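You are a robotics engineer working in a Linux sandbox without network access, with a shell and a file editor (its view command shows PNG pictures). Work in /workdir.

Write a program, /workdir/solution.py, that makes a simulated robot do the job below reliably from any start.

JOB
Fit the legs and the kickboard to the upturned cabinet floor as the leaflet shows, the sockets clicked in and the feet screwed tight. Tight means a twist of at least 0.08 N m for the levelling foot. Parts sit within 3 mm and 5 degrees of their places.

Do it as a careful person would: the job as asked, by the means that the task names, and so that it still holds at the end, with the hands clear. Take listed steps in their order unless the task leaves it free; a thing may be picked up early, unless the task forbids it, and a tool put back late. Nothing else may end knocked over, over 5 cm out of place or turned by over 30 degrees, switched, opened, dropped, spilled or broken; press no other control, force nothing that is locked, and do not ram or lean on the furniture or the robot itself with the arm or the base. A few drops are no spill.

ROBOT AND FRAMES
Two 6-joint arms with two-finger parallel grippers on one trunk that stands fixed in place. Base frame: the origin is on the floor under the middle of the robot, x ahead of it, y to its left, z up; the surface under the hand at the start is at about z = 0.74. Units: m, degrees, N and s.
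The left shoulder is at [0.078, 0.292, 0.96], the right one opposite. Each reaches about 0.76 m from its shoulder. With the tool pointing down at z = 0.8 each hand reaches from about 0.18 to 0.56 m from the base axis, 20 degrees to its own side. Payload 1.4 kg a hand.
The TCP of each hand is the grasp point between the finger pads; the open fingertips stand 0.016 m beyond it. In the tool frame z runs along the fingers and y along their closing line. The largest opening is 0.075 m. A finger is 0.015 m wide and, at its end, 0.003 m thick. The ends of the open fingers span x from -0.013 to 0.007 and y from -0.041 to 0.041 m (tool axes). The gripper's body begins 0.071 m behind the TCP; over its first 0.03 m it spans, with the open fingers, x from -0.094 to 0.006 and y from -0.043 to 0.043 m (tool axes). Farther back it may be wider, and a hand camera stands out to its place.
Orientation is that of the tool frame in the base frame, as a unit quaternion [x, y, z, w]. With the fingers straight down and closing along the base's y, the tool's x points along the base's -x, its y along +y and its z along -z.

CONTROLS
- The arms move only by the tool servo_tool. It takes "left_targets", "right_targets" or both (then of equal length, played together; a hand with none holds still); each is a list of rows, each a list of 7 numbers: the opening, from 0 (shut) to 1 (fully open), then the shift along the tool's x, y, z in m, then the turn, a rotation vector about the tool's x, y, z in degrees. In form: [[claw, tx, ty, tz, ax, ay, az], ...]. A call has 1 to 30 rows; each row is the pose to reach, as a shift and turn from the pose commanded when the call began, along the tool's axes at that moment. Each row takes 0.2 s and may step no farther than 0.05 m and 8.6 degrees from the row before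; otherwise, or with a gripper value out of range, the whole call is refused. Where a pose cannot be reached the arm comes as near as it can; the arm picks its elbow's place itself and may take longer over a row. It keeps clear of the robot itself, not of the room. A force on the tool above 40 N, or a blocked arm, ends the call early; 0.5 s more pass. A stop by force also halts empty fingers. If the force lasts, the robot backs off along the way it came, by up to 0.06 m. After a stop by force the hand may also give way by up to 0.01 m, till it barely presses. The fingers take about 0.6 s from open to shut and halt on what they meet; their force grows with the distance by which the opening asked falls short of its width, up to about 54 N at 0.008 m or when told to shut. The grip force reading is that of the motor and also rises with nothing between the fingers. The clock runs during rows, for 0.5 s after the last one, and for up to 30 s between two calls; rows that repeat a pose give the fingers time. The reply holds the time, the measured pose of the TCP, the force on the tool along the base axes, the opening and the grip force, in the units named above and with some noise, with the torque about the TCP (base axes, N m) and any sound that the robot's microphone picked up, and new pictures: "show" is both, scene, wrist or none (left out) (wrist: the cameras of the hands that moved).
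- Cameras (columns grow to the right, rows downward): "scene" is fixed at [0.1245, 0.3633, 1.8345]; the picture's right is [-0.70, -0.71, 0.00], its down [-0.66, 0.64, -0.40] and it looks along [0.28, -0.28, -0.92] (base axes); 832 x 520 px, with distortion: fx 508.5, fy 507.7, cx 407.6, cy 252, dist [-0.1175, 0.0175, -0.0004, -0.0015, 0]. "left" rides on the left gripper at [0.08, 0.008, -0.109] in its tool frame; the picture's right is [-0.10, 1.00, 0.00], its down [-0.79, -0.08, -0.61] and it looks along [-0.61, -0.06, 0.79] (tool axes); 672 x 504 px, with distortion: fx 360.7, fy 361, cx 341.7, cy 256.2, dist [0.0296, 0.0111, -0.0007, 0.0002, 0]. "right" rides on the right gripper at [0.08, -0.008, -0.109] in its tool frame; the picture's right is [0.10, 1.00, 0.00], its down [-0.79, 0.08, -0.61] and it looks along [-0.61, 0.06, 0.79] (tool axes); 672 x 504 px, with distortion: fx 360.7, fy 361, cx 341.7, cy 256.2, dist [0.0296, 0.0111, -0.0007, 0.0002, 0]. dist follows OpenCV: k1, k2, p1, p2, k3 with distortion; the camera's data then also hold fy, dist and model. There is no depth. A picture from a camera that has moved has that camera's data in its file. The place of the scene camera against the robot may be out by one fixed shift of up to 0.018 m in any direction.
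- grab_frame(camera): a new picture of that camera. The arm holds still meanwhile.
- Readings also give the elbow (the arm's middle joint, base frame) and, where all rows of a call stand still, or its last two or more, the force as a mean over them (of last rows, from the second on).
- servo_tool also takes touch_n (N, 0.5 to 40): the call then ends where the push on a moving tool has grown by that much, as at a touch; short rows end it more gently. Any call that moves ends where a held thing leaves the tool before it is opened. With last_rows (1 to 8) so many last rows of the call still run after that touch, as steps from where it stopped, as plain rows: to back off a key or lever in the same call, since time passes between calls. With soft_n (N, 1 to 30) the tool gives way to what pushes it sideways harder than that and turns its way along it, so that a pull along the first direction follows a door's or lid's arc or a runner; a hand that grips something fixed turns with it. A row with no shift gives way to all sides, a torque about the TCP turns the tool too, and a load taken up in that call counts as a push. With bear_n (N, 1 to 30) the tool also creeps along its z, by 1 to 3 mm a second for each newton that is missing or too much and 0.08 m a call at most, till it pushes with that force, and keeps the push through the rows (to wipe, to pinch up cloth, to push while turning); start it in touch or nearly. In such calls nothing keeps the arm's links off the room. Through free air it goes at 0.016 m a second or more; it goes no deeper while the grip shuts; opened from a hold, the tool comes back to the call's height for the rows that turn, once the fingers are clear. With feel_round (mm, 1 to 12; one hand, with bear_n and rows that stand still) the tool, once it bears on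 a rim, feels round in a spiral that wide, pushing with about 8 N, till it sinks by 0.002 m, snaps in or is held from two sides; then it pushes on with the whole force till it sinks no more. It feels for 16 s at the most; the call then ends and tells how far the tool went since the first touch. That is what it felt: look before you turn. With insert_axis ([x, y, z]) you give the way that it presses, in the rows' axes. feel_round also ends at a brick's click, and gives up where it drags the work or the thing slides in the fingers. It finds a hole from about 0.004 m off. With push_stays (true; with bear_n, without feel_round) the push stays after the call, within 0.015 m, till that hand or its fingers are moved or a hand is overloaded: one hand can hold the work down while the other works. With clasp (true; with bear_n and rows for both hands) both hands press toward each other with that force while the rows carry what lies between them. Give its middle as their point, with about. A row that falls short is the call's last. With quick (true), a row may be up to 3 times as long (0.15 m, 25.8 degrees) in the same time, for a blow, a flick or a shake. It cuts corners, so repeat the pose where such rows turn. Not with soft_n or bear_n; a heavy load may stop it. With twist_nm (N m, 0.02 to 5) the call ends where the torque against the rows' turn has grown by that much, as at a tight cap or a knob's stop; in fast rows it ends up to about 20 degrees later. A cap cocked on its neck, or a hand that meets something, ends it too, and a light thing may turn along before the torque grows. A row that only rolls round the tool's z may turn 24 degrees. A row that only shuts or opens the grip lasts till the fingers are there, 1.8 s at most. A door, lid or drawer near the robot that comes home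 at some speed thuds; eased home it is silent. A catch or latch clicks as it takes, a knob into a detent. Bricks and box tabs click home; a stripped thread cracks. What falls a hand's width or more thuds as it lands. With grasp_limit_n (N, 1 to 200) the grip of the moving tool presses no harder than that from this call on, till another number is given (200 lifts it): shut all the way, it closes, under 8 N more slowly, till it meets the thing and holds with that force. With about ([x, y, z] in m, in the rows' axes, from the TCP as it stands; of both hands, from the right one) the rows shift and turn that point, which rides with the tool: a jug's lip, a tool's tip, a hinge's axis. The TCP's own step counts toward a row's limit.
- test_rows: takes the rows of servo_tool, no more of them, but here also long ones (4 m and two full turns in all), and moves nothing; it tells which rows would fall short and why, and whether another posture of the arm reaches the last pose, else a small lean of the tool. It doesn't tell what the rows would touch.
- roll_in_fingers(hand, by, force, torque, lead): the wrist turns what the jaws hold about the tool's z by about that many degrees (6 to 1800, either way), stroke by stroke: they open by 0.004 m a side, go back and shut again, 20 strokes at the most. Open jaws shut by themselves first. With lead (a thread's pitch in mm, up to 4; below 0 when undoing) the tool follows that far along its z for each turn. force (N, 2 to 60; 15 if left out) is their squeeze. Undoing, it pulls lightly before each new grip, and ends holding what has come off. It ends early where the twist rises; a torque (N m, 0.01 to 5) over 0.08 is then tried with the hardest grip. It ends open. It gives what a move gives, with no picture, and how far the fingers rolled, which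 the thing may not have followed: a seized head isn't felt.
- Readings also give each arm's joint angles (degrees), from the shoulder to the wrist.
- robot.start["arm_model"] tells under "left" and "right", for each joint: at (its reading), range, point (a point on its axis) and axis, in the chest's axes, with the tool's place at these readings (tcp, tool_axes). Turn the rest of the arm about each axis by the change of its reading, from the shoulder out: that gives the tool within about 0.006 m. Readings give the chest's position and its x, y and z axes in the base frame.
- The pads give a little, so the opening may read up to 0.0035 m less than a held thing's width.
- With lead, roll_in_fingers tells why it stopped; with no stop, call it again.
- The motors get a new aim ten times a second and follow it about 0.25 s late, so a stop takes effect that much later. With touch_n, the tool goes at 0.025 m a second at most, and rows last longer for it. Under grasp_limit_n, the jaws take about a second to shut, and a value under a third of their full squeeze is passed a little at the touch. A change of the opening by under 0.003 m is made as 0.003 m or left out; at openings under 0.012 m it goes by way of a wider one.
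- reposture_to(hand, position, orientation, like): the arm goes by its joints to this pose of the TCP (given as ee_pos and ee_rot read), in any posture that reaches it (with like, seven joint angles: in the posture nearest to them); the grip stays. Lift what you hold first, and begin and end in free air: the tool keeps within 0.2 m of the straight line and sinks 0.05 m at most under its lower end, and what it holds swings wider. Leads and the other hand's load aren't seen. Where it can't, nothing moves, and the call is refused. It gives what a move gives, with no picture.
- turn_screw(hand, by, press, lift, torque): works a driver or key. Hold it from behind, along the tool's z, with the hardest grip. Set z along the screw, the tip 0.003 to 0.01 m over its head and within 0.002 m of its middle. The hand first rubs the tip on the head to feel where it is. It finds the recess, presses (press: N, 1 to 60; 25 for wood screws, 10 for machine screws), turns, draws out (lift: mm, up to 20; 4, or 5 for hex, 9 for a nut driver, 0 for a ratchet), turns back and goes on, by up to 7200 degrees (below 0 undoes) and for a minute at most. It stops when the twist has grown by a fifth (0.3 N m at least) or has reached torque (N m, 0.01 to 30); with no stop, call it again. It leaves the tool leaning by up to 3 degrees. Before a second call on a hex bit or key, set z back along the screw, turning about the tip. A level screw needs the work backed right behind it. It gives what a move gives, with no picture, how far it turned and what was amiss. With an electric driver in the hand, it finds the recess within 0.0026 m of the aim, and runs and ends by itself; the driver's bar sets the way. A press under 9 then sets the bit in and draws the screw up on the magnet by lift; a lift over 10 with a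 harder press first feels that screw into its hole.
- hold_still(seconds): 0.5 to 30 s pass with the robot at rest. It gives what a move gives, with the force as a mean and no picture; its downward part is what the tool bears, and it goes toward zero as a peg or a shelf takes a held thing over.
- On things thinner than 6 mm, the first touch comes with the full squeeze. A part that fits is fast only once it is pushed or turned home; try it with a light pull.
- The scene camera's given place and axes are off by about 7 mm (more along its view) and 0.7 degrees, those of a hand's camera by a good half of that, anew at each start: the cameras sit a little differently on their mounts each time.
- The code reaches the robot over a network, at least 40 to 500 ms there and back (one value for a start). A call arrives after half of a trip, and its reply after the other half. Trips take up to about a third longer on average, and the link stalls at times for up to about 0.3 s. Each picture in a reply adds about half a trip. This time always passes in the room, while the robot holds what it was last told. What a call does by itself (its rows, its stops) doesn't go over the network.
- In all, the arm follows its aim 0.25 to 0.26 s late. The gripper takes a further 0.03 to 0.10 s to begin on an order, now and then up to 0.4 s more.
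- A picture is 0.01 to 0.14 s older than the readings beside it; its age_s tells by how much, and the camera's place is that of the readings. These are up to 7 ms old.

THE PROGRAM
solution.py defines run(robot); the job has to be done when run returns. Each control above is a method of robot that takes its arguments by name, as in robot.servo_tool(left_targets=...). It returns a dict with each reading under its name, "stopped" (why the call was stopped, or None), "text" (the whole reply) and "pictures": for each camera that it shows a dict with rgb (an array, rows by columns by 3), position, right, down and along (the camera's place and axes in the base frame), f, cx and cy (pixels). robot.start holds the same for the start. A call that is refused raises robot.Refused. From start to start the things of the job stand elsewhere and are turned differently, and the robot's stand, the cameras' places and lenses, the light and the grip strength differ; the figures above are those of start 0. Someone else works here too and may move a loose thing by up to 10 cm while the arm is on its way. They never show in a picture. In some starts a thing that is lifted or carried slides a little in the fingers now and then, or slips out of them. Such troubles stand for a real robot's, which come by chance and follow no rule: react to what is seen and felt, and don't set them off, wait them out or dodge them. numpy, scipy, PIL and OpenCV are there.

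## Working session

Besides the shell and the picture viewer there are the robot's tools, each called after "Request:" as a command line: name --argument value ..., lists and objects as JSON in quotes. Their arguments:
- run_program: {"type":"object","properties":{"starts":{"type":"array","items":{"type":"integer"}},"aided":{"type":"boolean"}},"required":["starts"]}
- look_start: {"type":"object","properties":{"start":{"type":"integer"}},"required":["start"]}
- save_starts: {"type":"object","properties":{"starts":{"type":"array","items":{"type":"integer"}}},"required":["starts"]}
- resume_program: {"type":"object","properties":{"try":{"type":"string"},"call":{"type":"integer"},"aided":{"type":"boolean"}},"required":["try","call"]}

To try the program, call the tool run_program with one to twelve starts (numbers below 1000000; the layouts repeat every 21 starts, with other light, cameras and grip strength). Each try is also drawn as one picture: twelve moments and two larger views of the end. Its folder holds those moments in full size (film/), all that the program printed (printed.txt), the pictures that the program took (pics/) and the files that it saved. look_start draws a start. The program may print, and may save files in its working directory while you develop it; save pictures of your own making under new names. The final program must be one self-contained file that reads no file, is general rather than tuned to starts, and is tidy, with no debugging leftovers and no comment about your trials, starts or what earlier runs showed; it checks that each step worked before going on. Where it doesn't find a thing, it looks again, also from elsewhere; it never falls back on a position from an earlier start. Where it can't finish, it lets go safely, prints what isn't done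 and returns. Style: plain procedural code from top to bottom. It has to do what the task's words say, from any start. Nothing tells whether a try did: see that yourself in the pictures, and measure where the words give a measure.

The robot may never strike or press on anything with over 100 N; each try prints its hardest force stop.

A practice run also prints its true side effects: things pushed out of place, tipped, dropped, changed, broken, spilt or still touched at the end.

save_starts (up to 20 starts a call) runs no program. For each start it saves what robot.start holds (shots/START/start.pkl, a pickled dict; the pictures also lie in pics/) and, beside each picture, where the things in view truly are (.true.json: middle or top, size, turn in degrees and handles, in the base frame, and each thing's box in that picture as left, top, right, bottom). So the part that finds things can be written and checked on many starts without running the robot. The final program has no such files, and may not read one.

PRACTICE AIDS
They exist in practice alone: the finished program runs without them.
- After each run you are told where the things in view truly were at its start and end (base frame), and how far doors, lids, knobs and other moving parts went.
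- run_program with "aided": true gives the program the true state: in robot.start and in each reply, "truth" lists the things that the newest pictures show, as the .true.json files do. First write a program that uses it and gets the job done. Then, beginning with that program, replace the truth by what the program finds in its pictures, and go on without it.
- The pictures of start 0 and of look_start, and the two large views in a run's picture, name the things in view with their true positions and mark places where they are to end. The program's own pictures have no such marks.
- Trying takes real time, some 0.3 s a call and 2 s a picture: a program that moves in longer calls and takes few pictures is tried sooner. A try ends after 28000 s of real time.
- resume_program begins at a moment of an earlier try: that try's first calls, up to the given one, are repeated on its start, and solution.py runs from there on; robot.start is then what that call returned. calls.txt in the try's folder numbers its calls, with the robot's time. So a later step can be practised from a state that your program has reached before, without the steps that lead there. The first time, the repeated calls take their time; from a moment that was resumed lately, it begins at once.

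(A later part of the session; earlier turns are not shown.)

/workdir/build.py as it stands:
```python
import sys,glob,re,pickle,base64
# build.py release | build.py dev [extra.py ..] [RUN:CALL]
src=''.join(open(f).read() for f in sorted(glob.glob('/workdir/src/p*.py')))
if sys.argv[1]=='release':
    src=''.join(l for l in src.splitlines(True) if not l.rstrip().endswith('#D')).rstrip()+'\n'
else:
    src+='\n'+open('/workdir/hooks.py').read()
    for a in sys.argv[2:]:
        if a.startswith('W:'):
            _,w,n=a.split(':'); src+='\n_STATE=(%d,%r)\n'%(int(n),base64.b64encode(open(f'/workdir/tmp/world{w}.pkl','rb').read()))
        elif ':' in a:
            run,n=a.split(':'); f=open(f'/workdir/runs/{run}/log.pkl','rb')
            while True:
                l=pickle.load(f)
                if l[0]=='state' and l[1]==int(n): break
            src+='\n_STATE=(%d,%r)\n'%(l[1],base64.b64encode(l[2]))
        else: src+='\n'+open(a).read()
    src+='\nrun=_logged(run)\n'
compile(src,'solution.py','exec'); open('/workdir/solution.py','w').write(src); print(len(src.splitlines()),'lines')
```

```bash
cd /workdir; cat src/p55_survey.py
```

```text
# ---------------------------------------------------------------- finding the things on the table

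def level_grid(low, high, step):
    """Points on the table between two corners, in rows along y."""
    xs, ys = (np.arange(a, b, step) for a, b in zip(low, high))
    return np.stack(np.meshgrid(xs, ys, [TABLE], indexing="ij"), -1)[:, :, 0]


CELL = 0.005
PLACES = level_grid(*AREA, CELL)
LEVELS = (np.arange(28) + 0.7) * CELL
COUNTS = {"socket": 4, "leg": 4, "clip": 2, "foot": 4, "board": 1}
# The ways in which a thing may lie: tilt, and the range and step of its headings.
RESTS = {"socket": [(0, 90, 15), (180, 90, 15), (105, 360, 20)],
         "leg": [(0, 1, 1), (90, 360, 15)],
         "foot": [(0, 1, 1), (180, 1, 1), (50, 360, 20), (68, 360, 20), (85, 360, 20)],
         "clip": [(0, 360, 15)], "board": [(0, 180, 3)], "block": [(0, 90, 3)],
         "leaflet": [(0, 180, 2)], "floor": [(0, 180, 2)]}


def survey_postures(hand, count, earlier):
    """Postures whose pictures show the hand's side of the table from sides not yet seen."""
    cells = level_grid(*AREA, 0.04).reshape(-1, 3) + 0.03 * UP
    cells = cells[(SIDE[hand] * cells[:, 1] > -0.03) & (cells[:, 0] < 0.79 + 0.07 * SIDE[hand])]
    aims = cells[WORLD["random"].integers(len(cells), size=5000)]
    postures = high_and_clear(hand, lookouts(hand, aims, (0.28, 0.5), len(aims)), 0.935)
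    cameras = np.array([*(tool_at(hand, postures) @ ARMS[hand]["seat"]),
                        *(view["pose"] for view in earlier)])
    local = apply(inverse(cameras), cells)
    x, y = np.moveaxis(local[..., :2] / np.maximum(local[..., 2:], 0.01), -1, 0)
    rays = cells - cameras[:, None, :3, 3]
    worth = ((np.abs(x) < 0.8) & (y > -0.6) & (y < np.where(np.abs(x) > 0.5, 0.05, -0.13))
             ) * np.minimum(0.4 / np.linalg.norm(rays, axis=-1), 1) ** 2
    rays, chosen = unit(rays), []
    for thing in things_of("board", "leaflet") + [TRUNK] * bool(earlier):
        for back in np.arange(0, 0.25, 0.015):
            worth *= distance_to(thing, cells - back * rays) > 0
    taken = list(range(len(postures), len(cameras)))
    while len(chosen) < count:
        if not taken:
            chosen.append(np.argmax(worth[:len(postures)].sum(1)))
        k = taken.pop() if taken else chosen[-1]
        worth = worth * (1 - np.sqrt(worth[k] / (worth.max(0) + 1e-9))
                         * np.clip(0.9 - np.linalg.norm(rays - rays[k], axis=-1), 0.45, 1))
    return list(postures[chosen])


def survey_tour(hand, count, earlier):
    todo, views = survey_postures(hand, count, earlier), []
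    while todo:
        near = int(np.argmin([np.abs(q - posture(hand)).sum() for q in todo]))
        views.append(hand_view(hand, travel(hand, todo.pop(near), claw=1.0, rest=2, show="wrist")))
    return views


def colour_maps(view, things):
    """Where a view shows each colour, and how far it sees there before a known thing; half size."""
    red, green, blue = cv2.split(cv2.GaussianBlur(colours_of(view), (0, 0), 1.0)[::2, ::2] + 0.02)
    rays = to_rays(view, 2 * np.indices(red.shape)[::-1].reshape(2, -1).T) @ view["pose"][:3, :3]
    material, depth, _ = (a.reshape(red.shape) for a in cast(view, things + view["own"], rays[:, :2]))
    level = (red + green + blue) / 3
    dark, cool, verdant = level < 0.36, red < 1.18 * blue, green > 1.06 * red
    masks = {GREEN: verdant & ~dark, WOOD: red > 1.16 * green,
             WHITE: (red < 1.25 * blue) & ~verdant & (material != WHITE),
             BLACK: dark | cool & ~verdant & ((level < 0.55) | (material != WHITE))}
    maps = {colour: np.where(ndimage.maximum_filter(mask, 2), 1, np.where(dark, 0, -1))
            for colour, mask in masks.items()}
    return maps, np.where(ndimage.maximum_filter(material == HAND, 9),
                          ndimage.minimum_filter(depth, 9), ndimage.minimum_filter(depth, 3))


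def volumes(views, things, colours):
    """Per colour and cell over the table, how well the views agree that the cell is of it."""
    points = (PLACES[:, :, None] + LEVELS[:, None] * UP).reshape(-1, 3).astype(np.float32)
    hits, misses = np.zeros((2, len(colours), len(points)), np.float32)
    for view in views:
        maps, depth = colour_maps(view, things)
        back = inverse(view["pose"]).astype(np.float32)
        x, y, z = back[:3, :3] @ points.T + back[:3, 3:]
        seen = np.nonzero((np.abs(x) < z) & (np.abs(y) < 0.75 * z))[0]
        pixels = to_pixels(view, np.c_[x[seen], y[seen]] / z[seen, None])
        inside = inside_picture(view, pixels, 2)
        seen, (column, row) = seen[inside], np.rint(pixels[inside] / 2).astype(int).T
        weight = np.minimum(0.45 / z[seen], 1) ** 2 * (z[seen] < depth[row, column])
        for k, colour in enumerate(colours):
            value = maps[colour][row, column]
            hits[k, seen] += weight * (value > 0)
            misses[k, seen] += weight * (value < 0)
    agreement = np.exp(-misses / (0.6 + 0.12 * hits)) * (hits + 0.2) / (hits + 0.6)
    return agreement.reshape(len(colours), *PLACES.shape[:2], len(LEVELS))


def corners(kind):
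    return np.vstack([piece["points"] for piece in SHAPES[kind]])


def resting(kind, turn):
    """The pose in which a thing, turned so, just touches the level plane z = 0."""
    return frame(turn, -(corners(kind) @ turn.T)[:, 2].min() * UP)


def template(kind, pose, levels):
    """Weights on cells: for those inside the thing, against those just outside of it."""
    points = apply(pose, corners(kind))
    half = int(np.abs(points[:, :2]).max() / CELL) + 4
    across = np.arange(-half, half + 1) * CELL
    cells = np.stack(np.meshgrid(across, across, levels[levels < points[:, 2].max() + 0.016],
                                 indexing="ij"), -1)
    local = apply(inverse(pose), cells.reshape(-1, 3))
    gap = np.min([(local @ piece["planes"][:, :3].T + piece["planes"][:, 3]).max(1)
                  for piece in SHAPES[kind]], 0).reshape(cells.shape[:3])
    inside, shell = gap < 0.0005, (gap > 0.005) & (gap < 0.014)
    return (inside / inside.sum() - shell / shell.sum()).astype(np.float32)


def ground_at(points):
    """The height of what a part would stand on: table, cabinet floor, block or a hole in it."""
    ground = np.full(points.shape[:-1], TABLE)
    for thing in things_of("floor", "block"):
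        local = np.abs(apply(inverse(thing["pose"]), points)[..., :2])
        if thing["kind"] == "floor":
            ground[(local < (0.17, 0.12)).all(-1)] = FLOOR_TOP
        else:
            ground[(local < 0.078).all(-1)] = TABLE + 0.041
            ground[np.linalg.norm(local - 0.04, axis=-1) < 0.008] = TABLE + 0.012
    return ground


def match(volume, kind, rest, levels=slice(None)):
    """For each place on the table, the best score of a way to lie, and the pose that has it."""
    tilt, period, step = rest
    poses = np.array([resting(kind, rot_z(yaw * DEG) @ rot_x(tilt * DEG))
                      for yaw in range(0, period, step)])
    ground = ground_at(PLACES) - TABLE
    raises = np.rint(ground / CELL).astype(int)
    scores = np.zeros((len(poses), *ground.shape))
    for pose, score in zip(poses, scores):
        weights = np.moveaxis(template(kind, pose, LEVELS[levels]), 2, 0)
        for raised in np.unique(raises):
            slabs = np.moveaxis(volume[:, :, raised:][:, :, levels], 2, 0)
            score += (raises == raised) * sum(
                cv2.filter2D(slab, -1, weight, borderType=cv2.BORDER_REPLICATE)
                for slab, weight in zip(slabs, weights))
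    return scores.max(0), shifted(poses[scores.argmax(0)], PLACES + ground[..., None] * UP)


def peak(scores):
    return np.unravel_index(scores.argmax(), scores.shape)


def surroundings(thing):
    """The things that show round a thing; one of its kind in about its place is the thing itself."""
    middle = middle_of(thing)
    return [t for t in drawn(thing)
            if t["kind"] != thing["kind"] or np.linalg.norm(middle_of(t) - middle) > 0.02]


def fit_turned(views, thing, slack, reaches):
    """Fit a thing's edges; a leg's spigot and a foot's flats hardly show how they are turned."""
    others = surroundings(thing)
    fit = fit_edges(views, [thing], others, slack, reaches)
    free = fit["share"] > 0.5 and slack[5] > 0.03
    turns = {"leg": (-30, 30), "foot": (-10, 10)}.get(thing["kind"], ()) if free else ()
    return max([fit] + [fit_edges(views, [dict(thing, pose=fit["pose"] @ frame(rot_z(turn * DEG)))],
                                  others, slack, (4, 3, reaches[-1])) for turn in turns],
               key=lambda fit: fit["share"])


def slack_of(thing):
    """How far a thing at rest may be from where it is thought to be."""
    if thing["kind"] == "board":
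        return spread(10, 4)
    if abs(thing["pose"][2, 2]) < np.cos(10 * DEG):
        return spread(10, 12)
    return np.array([0.01, 0.01, 0.001, 0.004, 0.004, 0.2])


def confirm(views, thing, slack=None):
    """Fit a thing in the views that show it best, and tell the share and count of agreeing edges."""
    others, slack = surroundings(thing), slack_of(thing) if slack is None else slack
    counts = np.array([len(visible_edges(view, [thing], others, 4, 6.0)[0]) for view in views])
    views = [views[k] for k in np.argsort(-counts)[:5] if counts[k] > max(0.4 * counts.max(), 4)]
    placed = dict(thing, pose=fit_turned(views, thing, slack, (12, 8, 5, 3))["pose"])
    fits = [fit_edges([view], [placed], others, slack / 3, (4, 2), spacing=2.0) for view in views]
    dbg("confirm", thing["kind"], (middle_of(placed) / MM).round(), tilt_of(placed["pose"]) / DEG, np.mean([f["share"] for f in fits] or [0.0]))  #D
    return dict(placed, share=np.mean([fit["share"] for fit in fits] or [0.0]),
                count=sum(fit["count"] for fit in fits), edges=sum(fit["edges"] for fit in fits))


def find_fixture(views, volume, kind, levels):
    """Add the block or the board, from the best places of its colour."""
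    scores, poses = match(volume, kind, RESTS[kind][0], levels)
    for _ in range(8):
        pose = poses[peak(scores)]
        thing = max((confirm(views, {"kind": kind, "pose": pose @ frame(rot_z(turn))})
                     for turn in (0, np.pi)), key=lambda thing: thing["count"] * thing["share"])
        if thing["share"] > 0.58:
            WORLD["things"].append(thing)
            return
        scores[np.linalg.norm(PLACES - pose[:3, 3], axis=-1) < 0.02] = 0


def overlaps(thing, depth):
    points = np.vstack([apply(thing["pose"], SKINS[thing["kind"]]), middle_of(thing)])
    return any(distance_to(other, points).min() < -depth for other in obstacles(thing)
               if other["kind"] in COUNTS or other["kind"] == "stand")


def best_part(views, guesses, least):
    found = [confirm(views, thing) for thing in guesses if not overlaps(thing, 0.008)]
    return max((thing for thing in found if thing["share"] > least and not overlaps(thing, 0.005)),
               key=lambda thing: thing["share"], default=None)


def swung(thing, angle):
    """The thing turned about the vertical through its middle."""
    middle = middle_of(thing)
    return dict(thing, pose=frame(rot_z(angle), middle) @ shifted(thing["pose"], -middle))


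def find_parts(views, volume):
    """Add the loose parts, the clearest first; at each place all likely ways to lie compete."""
    maps = []
    for kind in ("socket", "leg", "clip", "foot"):
        for rest in RESTS[kind] * (len(things_of(kind)) < COUNTS[kind]):
            scores, poses = match(volume, kind, rest)
            maps.append((kind, rest[0], scores, poses, middle_of({"kind": kind, "pose": poses})))
    for thing in things_of(*COUNTS):
        for _, _, scores, _, middles in maps:
            scores[distance_to(thing, middles) < 0.004] = 0
    for _ in range(45):
        maps = [m for m in maps if len(things_of(m[0])) < COUNTS[m[0]] and m[2].max() > 0.28]
        if not maps:
            break
        most, middle = max(((m[2].max(), m[4][peak(m[2])]) for m in maps), key=lambda pair: pair[0])
        upright, fallen = [], []
        for kind, tilt, scores, poses, middles in maps:
            apart = np.linalg.norm((middles - middle)[..., :2], axis=-1)
            place = peak(scores * (apart < 0.02))
            if scores[place] > 0.65 * most:
                (fallen if tilt else upright).append({"kind": kind, "pose": poses[place]})
            scores[apart < 0.012] = 0
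        dbg("part", (middle / MM).round(), most)  #D
        turned = [swung(thing, turn * DEG) for thing in fallen for turn in range(45, 360, 45)
                  if tilt_of(thing["pose"]) < 3 and most > 0.45]
        thing = (best_part(views, upright, 0.78 - 0.25 * most) or best_part(views, fallen, 0.75)
                 or best_part(views, turned, 0.68))
        if thing:
            WORLD["things"].append(thing)
            for _, _, scores, _, middles in maps:
                scores[distance_to(thing, middles) < 0.012] = 0


def things_of(*kinds):
    return [t for t in WORLD["things"] if t["kind"] in kinds]


def middle_of(thing):
    points = corners(thing["kind"])
    return apply(thing["pose"], (0, 0, (points[:, 2].min() + points[:, 2].max()) / 2))


def check_things(views):
    """Forget the parts that aren't where they were; the one at hand has to show that it is."""
    for thing in things_of(*COUNTS):
        found = confirm(views, thing)
        unseen = found["edges"] < 60 and thing is not WORLD["plan"].get("thing")
        if found["share"] < (0.3 if "seat" in thing else 0.6) and not unseen:
            WORLD["things"] = obstacles(thing)
        elif "seat" not in thing and found["share"] >= 0.6:
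            thing["pose"] = found["pose"]


def check_seat(views):
    """Look whether the part at hand has ended on its seat, fitted or not."""
    thing, seat = WORLD["plan"].get("thing"), WORLD["plan"].get("seat")
    if seat is None or "seat" in thing:
        return
    kind, floor = thing["kind"], WORLD["floor"]["pose"]
    home = floor @ home_of(kind, seat, yaw_of(inverse(floor) @ thing["pose"]))
    everything, WORLD["things"] = WORLD["things"], obstacles(thing)
    found = max((confirm(views, {"kind": kind, "pose": over(home, height)}, spread(4, 3))
                 for height in np.arange(0, FITS[kind][1] + 0.005, 0.009)), key=lambda t: t["share"])
    if found["share"] < 0.66:
        WORLD["things"] = everything
        return
    pose = seated_pose(kind, seat, inverse(floor) @ found["pose"])
    WORLD["things"].append(found if pose is None else dict(found, pose=pose, seat=seat))


def find_things(views):
    """Find what is missing."""
    if not (things_of("block") and things_of("board")):
        green, wood = volumes(views, drawn(), (GREEN, WOOD))
        if not things_of("block"):
            find_fixture(views, wood, "block", slice(5, 12, 2))
        if not things_of("board"):
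            find_fixture(views, green, "board", slice(1, None, 4))
    if things_of("board") and not things_of("stand"):
        WORLD["things"].append({"kind": "stand",
                                "pose": standing(things_of("board")[0]["pose"], TABLE)})
    if not things_of("leaflet"):
        white, = volumes(views, drawn(), (WHITE,))
        scores, poses = match(white, "leaflet", RESTS["leaflet"][0], slice(0, 3))
        dbg("leaflet", scores.max(), poses[peak(scores)][:2, 3], yaw_of(poses[peak(scores)]) / DEG)  #D
        if scores.max() > 0.2:
            WORLD["things"].append({"kind": "leaflet", "pose": poses[peak(scores)]})
    if missing_parts():
        find_parts(views, volumes(views, drawn(), (BLACK,))[0])


def missing_parts():
    return [kind for kind, count in COUNTS.items() if len(things_of(kind)) < count]


def refind_floor(views):
    """Follow the floor if it has been moved; one that is far off is found by its white."""
    before = WORLD["floor"]["pose"]
    found = confirm(views, WORLD["floor"])
    if found["share"] < 0.66:
        white, = volumes(views, things_of("leaflet", "board", "block") + [TRUNK], (WHITE,))
        scores, poses = match(white, "floor", RESTS["floor"][0], slice(0, 1))
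        pose = poses[peak(scores)]
        turn = yaw_of(before) + wrap(yaw_of(pose) - yaw_of(before), np.pi)
        move_floor(frame(rot_z(turn), (*pose[:2, 3], FLOOR_TOP)))
        found = better(found, confirm(views, WORLD["floor"]))
    if found["share"] < 0.6:
        move_floor(before)
        raise RuntimeError("the cabinet floor isn't to be found")
    move_floor(standing(found["pose"], FLOOR_TOP))


def survey():
    """Look over the table, and again from other places while something is missing."""
    views, WORLD["views"] = [place_view(view) for view in WORLD["views"]], []
    for tours, count in enumerate((10, 6, 6)):
        for hand in HANDS[::-1]:
            park(other_hand(hand))
            views += survey_tour(hand, count, views if tours else [])
        dbg_views(views)  #D
        if not tours and WORLD["ground"] is not None:
            refind_floor(views)
            check_seat(views)
            check_things(views)
        find_things(views)
        dbg_world()  #D
        if not missing_parts():
            break
    if WORLD["ground"] is None:
        points = np.vstack([apply(t["pose"], corners(t["kind"])) for t in WORLD["things"]])
        WORLD["ground"] = ConvexHull(points[:, :2]).equations
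    WORLD["known"] = True
```

```bash
cd /workdir; cat src/p70_fitting.py
```

```text
# ---------------------------------------------------------------- fitting the small parts

THREAD = 0.012
PITCH = 0.004
# Per part: the heights over home and the pushes by which it goes down, once it has entered.
WAYS_DOWN = {"socket": [(-0.0005, force) for force in (8, 16, 22, 28, 33)],
             "leg": [(0.002, 0), (-0.001, 4)],
             "clip": [(0.055, 0), (0.04, 0), (0.022, 0), (0.005, 0), (-0.001, 4)],
             "foot": [(THREAD + 0.008, 0), (THREAD + 0.002, 0), (THREAD - 0.002, 0)]}


def fitted(kind, seat):
    return next((t for t in things_of(kind) if t.get("seat") == seat), None)


def floor_near(view, seat, others):
    """The floor's pose as a view has it, weighted toward one seat."""
    things = floor_things(WORLD["floor"]["pose"])
    things.insert(0, things.pop(seat + 1))
    things += [t for t in obstacles() if "seat" in t and t["kind"] in ("socket", "leg")]
    others = drawn(WORLD["floor"], *things) + others
    slack = np.r_[0.006, 0.006, 0.002, 0.005, 0.005, 0.02]
    fit = fit_edges([view], things, others, slack, (10, 5, 3, 2))
    if fit["share"] < 0.85:
        fit = better(fit, *(fit_edges([view], things, others, slack, reaches)
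                            for reaches in (NARROW, (18, 10, 5, 3, 2))))
    dbg_fit("floor", [view], things, others, fit)  #D
    if fit["share"] < 0.55 or fit["count"] < 25:
        raise RuntimeError("the cabinet floor isn't where it was")
    move_floor(standing(fit["pose"], FLOOR_TOP) @ frame(place=-SEATS[seat]))
    return fit["pose"] @ frame(place=-SEATS[seat])


def sight_home(view, seat, target):
    """The held part's fitted pose as a view has it; target gives it in the floor's frame."""
    held = ARMS[view["hand"]]["held"]
    held["thing"]["pose"] = view["tool"] @ held["grip"]
    return floor_near(view, seat, [held["thing"]]) @ target


def best_target(hand, seat):
    """The held part's fitted pose in the floor's frame, turned as suits the grip."""
    held = ARMS[hand]["held"]
    kind = held["thing"]["kind"]
    costs = seat_costs(hand, held["thing"], seat, inverse(held["grip"])[None], 1.0)[:, 0]
    if not np.isfinite(costs.min()):
        raise RuntimeError("the %s can't be fitted as it is held" % kind)
    return home_of(kind, seat, turns_of(kind)[costs.argmin()])


def line_up(hand, seat):
    """Measure the held part beside its seat and bring it over that. Returns its target."""
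    rim = FITS[ARMS[hand]["held"]["thing"]["kind"]][1]
    show_part(hand, over(WORLD["floor"]["pose"] @ best_target(hand, seat), rim + 0.018))
    target = best_target(hand, seat)
    waiting = tool_for(hand, over(WORLD["floor"]["pose"] @ target, rim + 0.016))
    if leeway(joints_for(hand, waiting)) > -4 * DEG:
        travel(hand, joints_for(hand, waiting), 0.6)
    return target


def hover(hand, seat, target, home):
    """Bring the held part to just over the rim. Returns its fitted pose and whether it is true.

    The second joint alone lets the part down the last bit, so the part waits on that joint's arc.
    """
    kind = ARMS[hand]["held"]["thing"]["kind"]
    rim = over(home, FITS[kind][1])
    drop = jacobian(hand, joints_for(hand, tool_for(hand, rim)), rim[:3, 3])[:3, 1]
    drop /= -drop[2]
    reply = run_in(hand, joints_for(hand, tool_for(hand, shifted(rim, -0.005 * drop))), show="wrist")
    for trims in range(5):
        view = hand_view(hand, reply)
        if kind == "socket":
            measure_grip(view, False)
        home = sight_home(view, seat, target)
        place = part_now(hand)[:3, 3]
        miss = place - over(home, FITS[kind][1])[:3, 3]
        height, miss = miss[2], miss + miss[2] * drop
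        dbg("hover", kind, trims, height / MM, (miss / MM).round(1))  #D
        if height < 0.013 and np.linalg.norm(miss) < FITS[kind][2]:
            return home, True
        if trims == 4 or not 0.0005 < height < 0.013 or np.linalg.norm(miss) > 0.008:
            return home, False
        reply = trim(hand, place, miss, show="wrist")


def let_down(hand, rim):
    """Lower the held part to just under a rim, by the second joint alone."""
    goal = posture(hand)
    goal[1] -= (height_over(hand, rim) + 0.002) / jacobian(hand, goal, rim[:3, 3])[2, 1]
    for more in (0.2, 0.7, 1.2):
        follow(hand, np.linspace(posture(hand), goal + (0, more * DEG, 0, 0, 0, 0), 5)[1:])
        dbg_part("dropped", hand, rim)  #D
        if height_over(hand, rim) < 0.0005:
            return


def enter(hand, seat, target):
    """Let the held part down on its seat until it sinks in. Returns its fitted pose, if it does."""
    kind = ARMS[hand]["held"]["thing"]["kind"]
    rim, depth = FITS[kind][1], 0.005 if kind == "socket" else 0.008
    home = WORLD["floor"]["pose"] @ target
    for attempt in range(4):
        home, true = hover(hand, seat, target, home)
        if not true:
            continue
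        let_down(hand, over(home, rim))
        height = min(rim - depth, height_over(hand, home) - 0.001)
        view = hand_view(hand, lower(hand, home, height, 0, show="wrist"))
        home = sight_home(view, seat, target)
        miss = apply(inverse(over(home, rim)), part_now(hand)[:3, 3])
        dbg_part("landed %d" % attempt, hand, over(home, rim))  #D
        allowed = (0.01 if miss[2] < -0.007 else 0.003 if miss[2] < -0.4 * depth
                   else 0.0008 * (kind == "socket"))
        if np.hypot(*miss[:2]) < allowed:
            return home
    return None


def push_home(hand, seat, target, home):
    """Take a part that has entered all the way down. Tells whether it got there."""
    kind = ARMS[hand]["held"]["thing"]["kind"]
    WORLD["sounds"] = ""
    for height, force in WAYS_DOWN[kind]:
        lower(hand, home, height, force)
        if kind == "socket" and "snap" in WORLD["sounds"]:
            return True
        if height_over(hand, home) > height + 0.012:
            return False
    for _ in range(3):
        view = hand_view(hand, relax(hand, show="wrist"))
        measure_grip(view, False)
        home = sight_home(view, seat, target)
        miss = step_between(over(home, THREAD * (kind == "foot")), part_now(hand))
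        dbg("pushed", kind, mmd(miss))  #D
        square = kind != "clip" or abs(miss[5]) < 2 * DEG
        if square and miss[2] < (0.0012 if kind == "socket" else 0.004):
            return True
        lower(hand, home, *WAYS_DOWN[kind][-1])
    return False


def seated_pose(kind, seat, pose):
    """A part's pose on its seat, if a measured pose in the floor's frame is about that."""
    keyed = kind in ("socket", "leg")
    home = home_of(kind, seat, yaw_of(pose) - keyed * wrap(yaw_of(pose), np.pi / 2))
    miss, thread = pose[:3, 3] - home[:3, 3], THREAD * (kind == "foot")
    dbg("seated?", kind, mmd(step_between(home, pose)), yaw_of(pose) / DEG)  #D
    proud = {"socket": 0.005 if "snap" in WORLD["sounds"] else 0.0025,
             "foot": THREAD + 0.007}.get(kind, 0.005)
    if np.hypot(*miss[:2]) > 0.005 or tilt_of(pose) > 6 * DEG or miss[2] > proud:
        return None
    if abs(yaw_of(pose)) > {"clip": 4, "board": 1.4}.get(kind, 180) * DEG:
        return None
    return WORLD["floor"]["pose"] @ over(home, np.clip(miss[2], 0, thread))


def on_thread(hand):
    """Whether the hand holds a foot that is in its leg, and would lift the leg with it."""
    starts = apply(WORLD["floor"]["pose"], SEATS + (FITS["foot"][0] + THREAD) * UP)
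    return (ARMS[hand]["held"]["thing"]["kind"] == "foot"
            and np.linalg.norm(starts - part_now(hand)[:3, 3], axis=1).min() < 0.009)


def fit_part(hand, seat):
    """Fit the held part, and see that it stays."""
    thing = ARMS[hand]["held"]["thing"]
    kind = thing["kind"]
    for _ in range(4):
        target = line_up(hand, seat)
        home = enter(hand, seat, target)
        if (home is not None and push_home(hand, seat, target, home)) or on_thread(hand):
            break
        rise = FITS[kind][1] + 0.018 - height_over(hand, WORLD["floor"]["pose"] @ target)
        unhindered(hand, glide(hand, raised(hand, max(rise, 0.005)), 0.2))
    else:
        raise RuntimeError("the %s doesn't go into its place" % kind)
    view = let_go(hand)
    target = over(target, THREAD * (kind == "foot"))
    thing["pose"] = WORLD["floor"]["pose"] @ target
    floor = floor_near(view, seat, [])
    thing["pose"] = floor @ target
    fit = measure(view, thing, spread(3, 3), (10, 5, 3, 2))
    pose = seated_pose(kind, seat, inverse(floor) @ fit["pose"])
    dbg_truth(kind, thing["pose"][:2, 3])  #D
    if fit["share"] < 0.5 or pose is None:
        raise RuntimeError("the %s hasn't stayed in its place" % kind)
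    thing.update(seat=seat, pose=pose)


# ---------------------------------------------------------------- screwing the feet in

KNOB = 0.055


def widest_stroke(hand, top, things):
    """Tool turns for the widest clockwise stroke about a foot, with as little pitch as will do."""
    bearing = bearing_of(hand, top)
    best, most = [], 0
    for pitch in np.arange(0, 42, 4) * DEG:
        turns = hand_turn(bearing + np.arange(78, -79, -6) * DEG, pitch)
        costs = strain(hand, frame(turns, top) @ frame(place=-PAD), WIDEST, things, 0.012, most=0.4)
        labels, count = ndimage.label(costs < 0.5)
        for label in range(1, count + 1):
            worth = (1 - costs[labels == label]).sum() * np.exp(-pitch / (45 * DEG))
            if worth > most:
                best, most = turns[labels == label], worth
    return most, hand, best


def sight_foot(view, foot):
    """Measure how far a foot has yet to go in."""
    seat = foot["seat"]
    fit = measure(view, foot, np.r_[0.003, 0.003, 0.003, 0.02, 0.02, 0.3], (14, 6, 3, 2))
    if fit["share"] < 0.5:
        raise RuntimeError("a foot isn't where it was")
    home = WORLD["floor"]["pose"] @ home_of("foot", seat)
    height = fit["pose"][2, 3] - home[2, 3]
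    foot["pose"] = over(standing(fit["pose"], home[2, 3]), np.clip(height, 0, THREAD))
    dbg("foot height", height / MM)  #D
    dbg_truth("foot", home[:2, 3])  #D
    return height


def resists(hand, top):
    """Twist the held foot a little further with the hardest grip. Tells whether it stays behind."""
    set_claw(hand, 0.0, 6, grasp_limit_n=200)
    goal = frame(rot_z(-4 * DEG), top) @ shifted(tool_now(hand), -top)
    follow(hand, joints_for(hand, goal), rest=3)
    short = step_between(goal, tool_now(hand))[5]
    dbg_arm("twist", hand, goal)  #D
    relax(hand)
    return short > 1.5 * DEG


def screw_tight(foot):
    """Turn a foot in by its knob, stroke by stroke, until it is down and tight."""
    top = apply(foot["pose"], KNOB * UP)
    things = obstacles(foot, fitted("leg", foot["seat"]))
    _, hand, turns = max((widest_stroke(hand, top - THREAD * UP, things) for hand in HANDS),
                         key=lambda stroke: stroke[0])
    if len(turns) < 5:
        raise RuntimeError("no hand has room to turn a foot")
    dbg("STROKE", hand, len(turns), np.arccos(-turns[0][2, 2]) / DEG)  #D
    park(other_hand(hand))
    reached = len(turns) // 2
    above = drawn_up(hand, frame(turns[reached], top) @ frame(place=-PAD), 0.03)
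    reply = travel(hand, joints_for(hand, above), claw=1.0, rest=2, show="wrist")
    sight_foot(hand_view(hand, reply), foot)
    unhindered(hand, glide(hand, frame(turns[reached], apply(foot["pose"], KNOB * UP))
                           @ frame(place=-PAD)))
    for _ in range(int(1500 / (6 * len(turns) - 12)) + 4):
        tools = frame(turns, apply(foot["pose"], KNOB * UP)) @ frame(place=-PAD)
        reply = follow(hand, joints_for(hand, tools[reached::-1]), rest=2, show="wrist")
        height = sight_foot(hand_view(hand, unhindered(hand, reply)), foot)
        grasp(hand, "foot", 15)
        sink = np.minimum(PITCH * np.arange(len(turns)) / 60, max(height, 0))
        low = max(tools[0, 2, 3] - tool_now(hand)[2, 3], 0)
        reply = follow(hand, joints_for(hand, over(tools, -sink - low)), rest=2, twist_nm=0.15)
        dbg_arm("turned", hand, tools[-1])  #D
        reached = int((turns * tool_now(hand)[:3, :3]).sum((1, 2)).argmax())
        foot["pose"] = over(foot["pose"], -sink[reached])
        if height - sink[reached] < (0.005 if reply["stopped"] else 0.002):
            foot["tight"] = resists(hand, apply(foot["pose"], KNOB * UP))
        set_claw(hand, WIDEST)
        if foot.get("tight"):
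            unhindered(hand, glide(hand, raised(hand, 0.03)))
            foot["pose"] = WORLD["floor"]["pose"] @ home_of("foot", foot["seat"])
            return
    raise RuntimeError("a foot doesn't get tight")
```

```bash
cd /workdir; python3 build.py dev; du -sh runs; df -h . | tail -1
```

```text
2879 lines
6.5G	runs
/dev/vda        252G  8.3G   73G  11% /
```

Request:
run_program --starts '[42,43,44,45,49,51,54,60,62]' --aided true

```text
start 42: the program ran to its end; ended at 1925 s after 663 calls; force stops 0; side effects: none; picture: runs/040_start42/film.png
truly, at the start (base frame, m): cabinet floor middle [0.317, 0.049, 0.748], turned -93.0 degrees; cabinet leg middle [0.508, 0.284, 0.787], turned 170.0 degrees; cabinet leg middle [0.565, 0.135, 0.787], turned 162.0 degrees; cabinet leg middle [0.429, 0.325, 0.787], turned -28.0 degrees; cabinet leg middle [0.339, 0.521, 0.787], turned -50.0 degrees; plinth clip middle [0.285, -0.186, 0.748], turned -20.0 degrees; plinth clip middle [0.561, -0.202, 0.748], turned -12.0 degrees; green kickboard middle [0.509, 0.03, 0.803], turned -90.0 degrees; leg socket middle [0.214, 0.35, 0.759], turned 32.0 degrees; levelling foot middle [0.574, -0.118, 0.772], turned 23.0 degrees; leg socket middle [0.28, 0.447, 0.759], turned 91.0 degrees; levelling foot middle [0.342, -0.32, 0.772], turned -163.0 degrees; leg socket middle [0.348, 0.312, 0.759], turned 150.0 degrees; levelling foot middle [0.206, -0.189, 0.772], turned 159.0 degrees; leg socket middle [0.45, 0.465, 0.759], turned 35.0 degrees; levelling foot middle [0.393, -0.145, 0.772], turned -37.0 degrees
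truly, at the end (base frame, m): cabinet floor middle [0.317, 0.05, 0.748], turned -93.0 degrees; cabinet leg middle [0.375, 0.162, 0.809], turned 177.0 degrees; cabinet leg middle [0.235, -0.06, 0.809], turned 174.0 degrees; cabinet leg middle [0.361, -0.068, 0.809], turned -95.0 degrees; cabinet leg middle [0.248, 0.169, 0.808], turned -94.0 degrees; plinth clip middle [0.385, 0.161, 0.793], turned -94.0 degrees; plinth clip middle [0.371, -0.069, 0.792], turned -94.0 degrees; green kickboard middle [0.409, 0.043, 0.814], turned -93.0 degrees; leg socket middle [0.235, -0.061, 0.765], turned -3.0 degrees; levelling foot middle [0.248, 0.169, 0.858], turned 86.0 degrees; leg socket middle [0.249, 0.169, 0.765], turned -3.0 degrees; levelling foot middle [0.361, -0.068, 0.858], turned -126.0 degrees; leg socket middle [0.362, -0.068, 0.765], turned 87.0 degrees; levelling foot middle [0.234, -0.06, 0.858], turned -155.0 degrees; leg socket middle [0.375, 0.162, 0.766], turned -3.0 degrees; levelling foot middle [0.375, 0.162, 0.859], turned -3.0 degrees
Trouble: a socket isn't where it was.
All parts are fitted.

start 43: the program ran to its end; ended at 2240 s after 758 calls; force stops 0; side effects: none; picture: runs/040_start43/film.png
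truly, at the start (base frame, m): cabinet floor middle [0.381, 0.108, 0.748], turned -94.0 degrees; cabinet leg middle [0.285, 0.553, 0.787], turned 142.0 degrees; cabinet leg middle [0.555, 0.337, 0.787], turned 167.0 degrees; cabinet leg middle [0.402, 0.452, 0.787], turned 172.0 degrees; cabinet leg middle [0.58, 0.415, 0.787], turned 6.0 degrees; plinth clip middle [0.264, -0.141, 0.748], turned -78.0 degrees; plinth clip middle [0.635, -0.241, 0.748], turned 151.0 degrees; green kickboard middle [0.559, 0.13, 0.803], turned -90.0 degrees; leg socket middle [0.408, 0.361, 0.759], turned 23.0 degrees; levelling foot middle [0.616, -0.025, 0.772], turned -91.0 degrees; leg socket middle [0.298, 0.431, 0.759], turned -108.0 degrees; levelling foot middle [0.409, -0.296, 0.772], turned -68.0 degrees; leg socket middle [0.652, 0.271, 0.759], turned 153.0 degrees; levelling foot middle [0.522, -0.301, 0.772], turned 83.0 degrees; leg socket middle [0.699, 0.521, 0.759], turned -164.0 degrees; levelling foot middle [0.368, -0.142, 0.772], turned 87.0 degrees
truly, at the end (base frame, m): cabinet floor middle [0.382, 0.108, 0.748], turned -93.0 degrees; cabinet leg middle [0.426, -0.009, 0.809], turned 87.0 degrees; cabinet leg middle [0.441, 0.22, 0.809], turned 85.0 degrees; cabinet leg middle [0.3, -0.002, 0.809], turned 85.0 degrees; plinth clip middle [0.436, -0.01, 0.792], turned -94.0 degrees; plinth clip middle [0.45, 0.219, 0.792], turned -94.0 degrees; green kickboard middle [0.475, 0.102, 0.814], turned -94.0 degrees; leg socket middle [0.314, 0.227, 0.765], turned -3.0 degrees; levelling foot middle [0.441, 0.22, 0.858], turned -135.0 degrees; leg socket middle [0.441, 0.22, 0.765], turned 177.0 degrees; levelling foot middle [0.301, -0.002, 0.858], turned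 -36.0 degrees; leg socket middle [0.427, -0.01, 0.765], turned 87.0 degrees; levelling foot middle [0.426, -0.009, 0.858], turned 179.0 degrees; leg socket middle [0.3, -0.002, 0.765], turned 87.0 degrees
Trouble: a clip isn't where it was.
All parts are fitted.

start 44: the program ran to its end; ended at 1917 s after 730 calls; force stops 0; side effects: none; picture: runs/040_start44/film.png
truly, at the start (base frame, m): cabinet floor middle [0.419, 0.135, 0.748], turned -83.0 degrees; cabinet leg middle [0.675, 0.282, 0.787], turned -104.0 degrees; cabinet leg middle [0.602, 0.454, 0.787], turned 177.0 degrees; cabinet leg middle [0.412, 0.594, 0.787], turned 108.0 degrees; cabinet leg middle [0.672, 0.421, 0.787], turned -153.0 degrees; plinth clip middle [0.323, -0.297, 0.748], turned -101.0 degrees; plinth clip middle [0.326, -0.209, 0.748], turned 114.0 degrees; green kickboard middle [0.609, 0.13, 0.803], turned -90.0 degrees; leg socket middle [0.61, 0.566, 0.759], turned -144.0 degrees; levelling foot middle [0.415, -0.303, 0.772], turned 179.0 degrees; leg socket middle [0.35, 0.497, 0.759], turned -81.0 degrees; levelling foot middle [0.365, -0.1, 0.772], turned 22.0 degrees; leg socket middle [0.517, 0.415, 0.759], turned 53.0 degrees; levelling foot middle [0.557, -0.301, 0.772], turned -36.0 degrees; leg socket middle [0.509, 0.518, 0.759], turned 23.0 degrees; levelling foot middle [0.664, -0.262, 0.772], turned -47.0 degrees
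truly, at the end (base frame, m): cabinet floor middle [0.419, 0.136, 0.748], turned -83.0 degrees; cabinet leg middle [0.457, 0.256, 0.809], turned -173.0 degrees; cabinet leg middle [0.331, 0.241, 0.809], turned 93.0 degrees; cabinet leg middle [0.357, 0.012, 0.809], turned 4.0 degrees; cabinet leg middle [0.483, 0.028, 0.808], turned 97.0 degrees; plinth clip middle [0.467, 0.257, 0.792], turned -83.0 degrees; plinth clip middle [0.493, 0.029, 0.792], turned -82.0 degrees; green kickboard middle [0.511, 0.148, 0.814], turned -83.0 degrees; leg socket middle [0.331, 0.241, 0.765], turned 97.0 degrees; levelling foot middle [0.357, 0.012, 0.858], turned -147.0 degrees; leg socket middle [0.357, 0.013, 0.765], turned -173.0 degrees; levelling foot middle [0.458, 0.256, 0.858], turned 66.0 degrees; leg socket middle [0.484, 0.027, 0.765], turned 7.0 degrees; levelling foot middle [0.483, 0.028, 0.858], turned 68.0 degrees; leg socket middle [0.457, 0.256, 0.765], turned 7.0 degrees; levelling foot middle [0.332, 0.242, 0.858], turned -28.0 degrees
Trouble: the fingers missed the board.
All parts are fitted.

start 45: the program ran to its end; ended at 2117 s after 801 calls; force stops 0; side effects: none; picture: runs/040_start45/film.png
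truly, at the start (base frame, m): cabinet floor middle [0.43, 0.08, 0.748], turned -90.0 degrees; cabinet leg middle [0.688, 0.169, 0.787], turned 151.0 degrees; cabinet leg middle [0.681, 0.384, 0.787], turned 151.0 degrees; cabinet leg middle [0.358, 0.543, 0.787], turned 21.0 degrees; cabinet leg middle [0.4, 0.426, 0.787], turned -60.0 degrees; plinth clip middle [0.369, -0.245, 0.748], turned 7.0 degrees; plinth clip middle [0.284, -0.206, 0.748], turned -36.0 degrees; green kickboard middle [0.609, 0.08, 0.803], turned -90.0 degrees; leg socket middle [0.5, 0.549, 0.759], turned 121.0 degrees; levelling foot middle [0.484, -0.125, 0.772], turned 51.0 degrees; leg socket middle [0.396, 0.334, 0.759], turned -59.0 degrees; levelling foot middle [0.69, -0.094, 0.772], turned -87.0 degrees; leg socket middle [0.72, 0.25, 0.759], turned 175.0 degrees; levelling foot middle [0.475, -0.365, 0.772], turned -132.0 degrees; leg socket middle [0.328, 0.446, 0.759], turned 8.0 degrees; levelling foot middle [0.656, -0.285, 0.772], turned -75.0 degrees
truly, at the end (base frame, m): cabinet floor middle [0.43, 0.079, 0.748], turned -90.0 degrees; cabinet leg middle [0.355, 0.191, 0.81], turned 88.0 degrees; cabinet leg middle [0.481, -0.035, 0.808], turned 180.0 degrees; cabinet leg middle [0.355, -0.036, 0.808], turned -2.0 degrees; cabinet leg middle [0.482, 0.195, 0.809], turned -90.0 degrees; plinth clip middle [0.492, 0.195, 0.792], turned -89.0 degrees; plinth clip middle [0.491, -0.035, 0.792], turned -89.0 degrees; green kickboard middle [0.523, 0.081, 0.813], turned -90.0 degrees; leg socket middle [0.482, 0.194, 0.765], turned 90.0 degrees; levelling foot middle [0.481, -0.035, 0.858], turned 1.0 degrees; leg socket middle [0.355, -0.036, 0.765], turned -90.0 degrees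; levelling foot middle [0.482, 0.194, 0.858], turned -180.0 degrees; leg socket middle [0.482, -0.036, 0.765], turned 90.0 degrees; levelling foot middle [0.355, -0.036, 0.858], turned -90.0 degrees; leg socket middle [0.355, 0.194, 0.767], turned 0.0 degrees; levelling foot middle [0.354, 0.189, 0.859], turned -32.0 degrees
Trouble: a socket isn't where it was.
Trouble: the leg isn't in the fingers as it was.
All parts are fitted.

start 49: the program ran to its end; ended at 5179 s after 1427 calls; force stops 0; side effects: none; picture: runs/040_start49/film.png
truly, at the start (base frame, m): cabinet floor middle [0.461, 0.073, 0.748], turned -88.0 degrees; cabinet leg middle [0.642, 0.311, 0.787], turned -131.0 degrees; cabinet leg middle [0.37, 0.417, 0.787], turned -139.0 degrees; cabinet leg middle [0.569, 0.35, 0.787], turned -72.0 degrees; cabinet leg middle [0.746, 0.228, 0.787], turned -138.0 degrees; plinth clip middle [0.453, -0.193, 0.748], turned 89.0 degrees; plinth clip middle [0.448, -0.324, 0.748], turned -170.0 degrees; green kickboard middle [0.659, 0.08, 0.803], turned -90.0 degrees; leg socket middle [0.679, 0.423, 0.759], turned 44.0 degrees; levelling foot middle [0.337, -0.123, 0.772], turned 25.0 degrees; leg socket middle [0.387, 0.318, 0.759], turned 163.0 degrees; levelling foot middle [0.44, -0.112, 0.772], turned -39.0 degrees; leg socket middle [0.489, 0.329, 0.759], turned -54.0 degrees; levelling foot middle [0.546, -0.364, 0.772], turned -10.0 degrees; leg socket middle [0.508, 0.488, 0.759], turned 60.0 degrees; levelling foot middle [0.352, -0.282, 0.772], turned -114.0 degrees
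truly, at the end (base frame, m): cabinet floor middle [0.46, 0.072, 0.748], turned -88.0 degrees; cabinet leg middle [0.515, -0.041, 0.808], turned -178.0 degrees; cabinet leg middle [0.382, 0.185, 0.809], turned 179.0 degrees; cabinet leg middle [0.509, 0.188, 0.809], turned -88.0 degrees; cabinet leg middle [0.389, -0.045, 0.809], turned 179.0 degrees; plinth clip middle [0.519, 0.189, 0.794], turned -88.0 degrees; plinth clip middle [0.526, -0.041, 0.793], turned -91.0 degrees; green kickboard middle [0.584, 0.122, 0.791], turned -87.0 degrees; leg socket middle [0.515, -0.041, 0.765], turned -88.0 degrees; levelling foot middle [0.382, 0.185, 0.858], turned 59.0 degrees; leg socket middle [0.508, 0.189, 0.765], turned -178.0 degrees; levelling foot middle [0.51, 0.188, 0.858], turned 65.0 degrees; leg socket middle [0.381, 0.185, 0.765], turned -88.0 degrees; levelling foot middle [0.389, -0.045, 0.858], turned 28.0 degrees; leg socket middle [0.388, -0.045, 0.765], turned 2.0 degrees; levelling foot middle [0.515, -0.041, 0.858], turned -88.0 degrees
Trouble: the board doesn't come up.
Trouble: a board isn't to be found.
Trouble: a board isn't to be found.
Trouble: a board isn't to be found.
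Trouble: a board isn't to be found.
Trouble: a board isn't to be found.
Trouble: a board isn't to be found.
Trouble: a board isn't to be found.
Trouble: a board isn't to be found.
Trouble: a board isn't to be found.
Trouble: a board isn't to be found.
Trouble: a board isn't to be found.
Trouble: a board isn't to be found.
Not done: 1 x board not fitted.

start 51: the program ran to its end; ended at 2159 s after 786 calls; force stops 0; side effects: none; picture: runs/040_start51/film.png
truly, at the start (base frame, m): cabinet floor middle [0.38, 0.18, 0.748], turned -90.0 degrees; cabinet leg middle [0.262, 0.506, 0.787], turned 99.0 degrees; cabinet leg middle [0.654, 0.543, 0.787], turned -69.0 degrees; cabinet leg middle [0.468, 0.422, 0.787], turned -51.0 degrees; cabinet leg middle [0.583, 0.574, 0.787], turned -54.0 degrees; plinth clip middle [0.279, -0.07, 0.748], turned 36.0 degrees; plinth clip middle [0.278, -0.264, 0.748], turned -179.0 degrees; green kickboard middle [0.559, 0.18, 0.803], turned -90.0 degrees; leg socket middle [0.401, 0.563, 0.759], turned 143.0 degrees; levelling foot middle [0.246, 0.06, 0.772], turned -152.0 degrees; leg socket middle [0.574, 0.463, 0.759], turned -56.0 degrees; levelling foot middle [0.496, -0.009, 0.772], turned 61.0 degrees; leg socket middle [0.33, 0.414, 0.759], turned -112.0 degrees; levelling foot middle [0.618, -0.18, 0.772], turned -31.0 degrees; leg socket middle [0.671, 0.362, 0.759], turned -52.0 degrees; levelling foot middle [0.445, -0.271, 0.772], turned 173.0 degrees
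truly, at the end (base frame, m): cabinet floor middle [0.38, 0.179, 0.748], turned -90.0 degrees; cabinet leg middle [0.432, 0.294, 0.808], turned 89.0 degrees; cabinet leg middle [0.305, 0.294, 0.808], turned 177.0 degrees; cabinet leg middle [0.304, 0.064, 0.809], turned -92.0 degrees; cabinet leg middle [0.431, 0.064, 0.808], turned 180.0 degrees; plinth clip middle [0.44, 0.063, 0.792], turned -91.0 degrees; plinth clip middle [0.442, 0.293, 0.792], turned -93.0 degrees; green kickboard middle [0.473, 0.177, 0.814], turned -91.0 degrees; leg socket middle [0.304, 0.064, 0.765], turned 90.0 degrees; levelling foot middle [0.432, 0.294, 0.858], turned -150.0 degrees; leg socket middle [0.432, 0.294, 0.765], turned -90.0 degrees; levelling foot middle [0.305, 0.294, 0.858], turned 57.0 degrees; leg socket middle [0.431, 0.064, 0.765], turned 180.0 degrees; levelling foot middle [0.431, 0.064, 0.858], turned 34.0 degrees; leg socket middle [0.305, 0.294, 0.765], turned -90.0 degrees; levelling foot middle [0.304, 0.064, 0.858], turned -122.0 degrees
Trouble: the left arm was stopped: stopped in row 6 (left hand): the held thing left the tool; the commanded pose is now the measured one.
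Trouble: the left arm was stopped: stopped in row 9 (left hand): the held thing left the tool; the commanded pose is now the measured one.
All parts are fitted.

start 54: the program ran to its end; ended at 1898 s after 700 calls; force stops 0; side effects: none; picture: runs/040_start54/film.png
truly, at the start (base frame, m): cabinet floor middle [0.377, 0.032, 0.748], turned -91.0 degrees; cabinet leg middle [0.675, 0.424, 0.787], turned -146.0 degrees; cabinet leg middle [0.533, 0.434, 0.787], turned 42.0 degrees; cabinet leg middle [0.678, 0.089, 0.787], turned 88.0 degrees; cabinet leg middle [0.63, 0.321, 0.787], turned -114.0 degrees; plinth clip middle [0.342, -0.19, 0.748], turned -173.0 degrees; plinth clip middle [0.315, -0.308, 0.748], turned 65.0 degrees; green kickboard middle [0.559, 0.03, 0.803], turned -90.0 degrees; leg socket middle [0.355, 0.29, 0.759], turned 36.0 degrees; levelling foot middle [0.593, -0.263, 0.772], turned 76.0 degrees; leg socket middle [0.281, 0.501, 0.759], turned 40.0 degrees; levelling foot middle [0.25, -0.19, 0.772], turned 86.0 degrees; leg socket middle [0.478, 0.306, 0.759], turned -152.0 degrees; levelling foot middle [0.635, -0.124, 0.772], turned -67.0 degrees; leg socket middle [0.444, 0.471, 0.759], turned -134.0 degrees; levelling foot middle [0.411, -0.397, 0.772], turned -2.0 degrees
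truly, at the end (base frame, m): cabinet floor middle [0.377, 0.032, 0.748], turned -91.0 degrees; cabinet leg middle [0.427, -0.084, 0.808], turned 177.0 degrees; cabinet leg middle [0.431, 0.147, 0.808], turned -1.0 degrees; cabinet leg middle [0.3, -0.081, 0.809], turned 176.0 degrees; cabinet leg middle [0.304, 0.148, 0.809], turned -91.0 degrees; plinth clip middle [0.441, 0.147, 0.792], turned -90.0 degrees; plinth clip middle [0.437, -0.083, 0.792], turned -90.0 degrees; green kickboard middle [0.471, 0.031, 0.813], turned -90.0 degrees; leg socket middle [0.304, 0.149, 0.765], turned -1.0 degrees; levelling foot middle [0.427, -0.084, 0.858], turned 115.0 degrees; leg socket middle [0.3, -0.081, 0.765], turned -91.0 degrees; levelling foot middle [0.431, 0.147, 0.858], turned 91.0 degrees; leg socket middle [0.431, 0.146, 0.765], turned 179.0 degrees; levelling foot middle [0.304, 0.148, 0.858], turned 31.0 degrees; leg socket middle [0.427, -0.084, 0.765], turned 89.0 degrees; levelling foot middle [0.3, -0.081, 0.858], turned 86.0 degrees
All parts are fitted.

start 60: the program ran to its end; ended at 1975 s after 680 calls; force stops 0; side effects: none; picture: runs/040_start60/film.png
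truly, at the start (base frame, m): cabinet floor middle [0.397, 0.132, 0.748], turned -91.0 degrees; cabinet leg middle [0.622, 0.19, 0.787], turned -128.0 degrees; cabinet leg middle [0.336, 0.519, 0.787], turned -82.0 degrees; cabinet leg middle [0.663, 0.288, 0.787], turned -92.0 degrees; cabinet leg middle [0.601, 0.543, 0.787], turned 1.0 degrees; plinth clip middle [0.281, -0.124, 0.748], turned 120.0 degrees; plinth clip middle [0.376, -0.161, 0.748], turned -156.0 degrees; green kickboard middle [0.559, 0.13, 0.803], turned -90.0 degrees; leg socket middle [0.65, 0.356, 0.759], turned 86.0 degrees; levelling foot middle [0.455, -0.14, 0.784], turned -90.0 degrees; leg socket middle [0.298, 0.39, 0.759], turned -2.0 degrees; levelling foot middle [0.402, -0.052, 0.772], turned -105.0 degrees; leg socket middle [0.493, 0.399, 0.759], turned -9.0 degrees; levelling foot middle [0.24, -0.219, 0.772], turned -115.0 degrees; leg socket middle [0.389, 0.419, 0.759], turned -51.0 degrees; levelling foot middle [0.588, -0.095, 0.772], turned -26.0 degrees
truly, at the end (base frame, m): cabinet floor middle [0.397, 0.131, 0.748], turned -92.0 degrees; cabinet leg middle [0.445, 0.015, 0.808], turned -92.0 degrees; cabinet leg middle [0.319, 0.018, 0.809], turned 175.0 degrees; cabinet leg middle [0.451, 0.245, 0.809], turned -2.0 degrees; cabinet leg middle [0.325, 0.248, 0.809], turned -95.0 degrees; plinth clip middle [0.461, 0.245, 0.792], turned -92.0 degrees; plinth clip middle [0.455, 0.015, 0.792], turned -92.0 degrees; green kickboard middle [0.49, 0.129, 0.814], turned -92.0 degrees; leg socket middle [0.446, 0.015, 0.765], turned -2.0 degrees; levelling foot middle [0.445, 0.015, 0.858], turned -62.0 degrees; leg socket middle [0.325, 0.248, 0.765], turned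 -92.0 degrees; levelling foot middle [0.451, 0.245, 0.858], turned -62.0 degrees; leg socket middle [0.319, 0.018, 0.765], turned -92.0 degrees; levelling foot middle [0.319, 0.018, 0.858], turned -64.0 degrees; leg socket middle [0.452, 0.245, 0.765], turned -92.0 degrees; levelling foot middle [0.325, 0.248, 0.858], turned -36.0 degrees
Trouble: a socket isn't where it was.
All parts are fitted.

start 62: the program ran to its end; ended at 2304 s after 854 calls; force stops 0; side effects: none; picture: runs/040_start62/film.png
truly, at the start (base frame, m): cabinet floor middle [0.432, 0.029, 0.748], turned 84.0 degrees; cabinet leg middle [0.774, 0.143, 0.787], turned 12.0 degrees; cabinet leg middle [0.303, 0.263, 0.787], turned 150.0 degrees; cabinet leg middle [0.477, 0.442, 0.787], turned 78.0 degrees; cabinet leg middle [0.512, 0.324, 0.787], turned 157.0 degrees; plinth clip middle [0.376, -0.392, 0.748], turned 12.0 degrees; plinth clip middle [0.303, -0.244, 0.748], turned 136.0 degrees; green kickboard middle [0.609, 0.03, 0.803], turned -90.0 degrees; leg socket middle [0.631, 0.29, 0.759], turned -149.0 degrees; levelling foot middle [0.669, -0.189, 0.772], turned 64.0 degrees; leg socket middle [0.656, 0.437, 0.759], turned -11.0 degrees; levelling foot middle [0.518, -0.404, 0.772], turned -167.0 degrees; leg socket middle [0.735, 0.06, 0.759], turned -32.0 degrees; levelling foot middle [0.688, -0.313, 0.772], turned 89.0 degrees; leg socket middle [0.37, 0.365, 0.759], turned -51.0 degrees; levelling foot middle [0.415, -0.243, 0.772], turned 142.0 degrees
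truly, at the end (base frame, m): cabinet floor middle [0.433, 0.029, 0.748], turned 84.0 degrees; cabinet leg middle [0.496, -0.092, 0.809], turned -98.0 degrees; cabinet leg middle [0.393, 0.149, 0.808], turned 172.0 degrees; cabinet leg middle [0.519, 0.136, 0.808], turned 172.0 degrees; plinth clip middle [0.359, -0.08, 0.792], turned 85.0 degrees; plinth clip middle [0.382, 0.149, 0.792], turned 85.0 degrees; green kickboard middle [0.338, 0.038, 0.813], turned 84.0 degrees; leg socket middle [0.393, 0.149, 0.765], turned 174.0 degrees; levelling foot middle [0.496, -0.092, 0.858], turned 142.0 degrees; leg socket middle [0.496, -0.093, 0.765], turned -6.0 degrees; levelling foot middle [0.371, -0.08, 0.858], turned -96.0 degrees; leg socket middle [0.519, 0.136, 0.765], turned -96.0 degrees; levelling foot middle [0.393, 0.149, 0.858], turned 172.0 degrees; leg socket middle [0.37, -0.08, 0.765], turned -96.0 degrees; levelling foot middle [0.519, 0.136, 0.858], turned 114.0 degrees
Trouble: no hand can take a socket to its place.
Trouble: no hand can take a socket to its place.
Trouble: no hand can take a socket to its place.
All parts are fitted.
```

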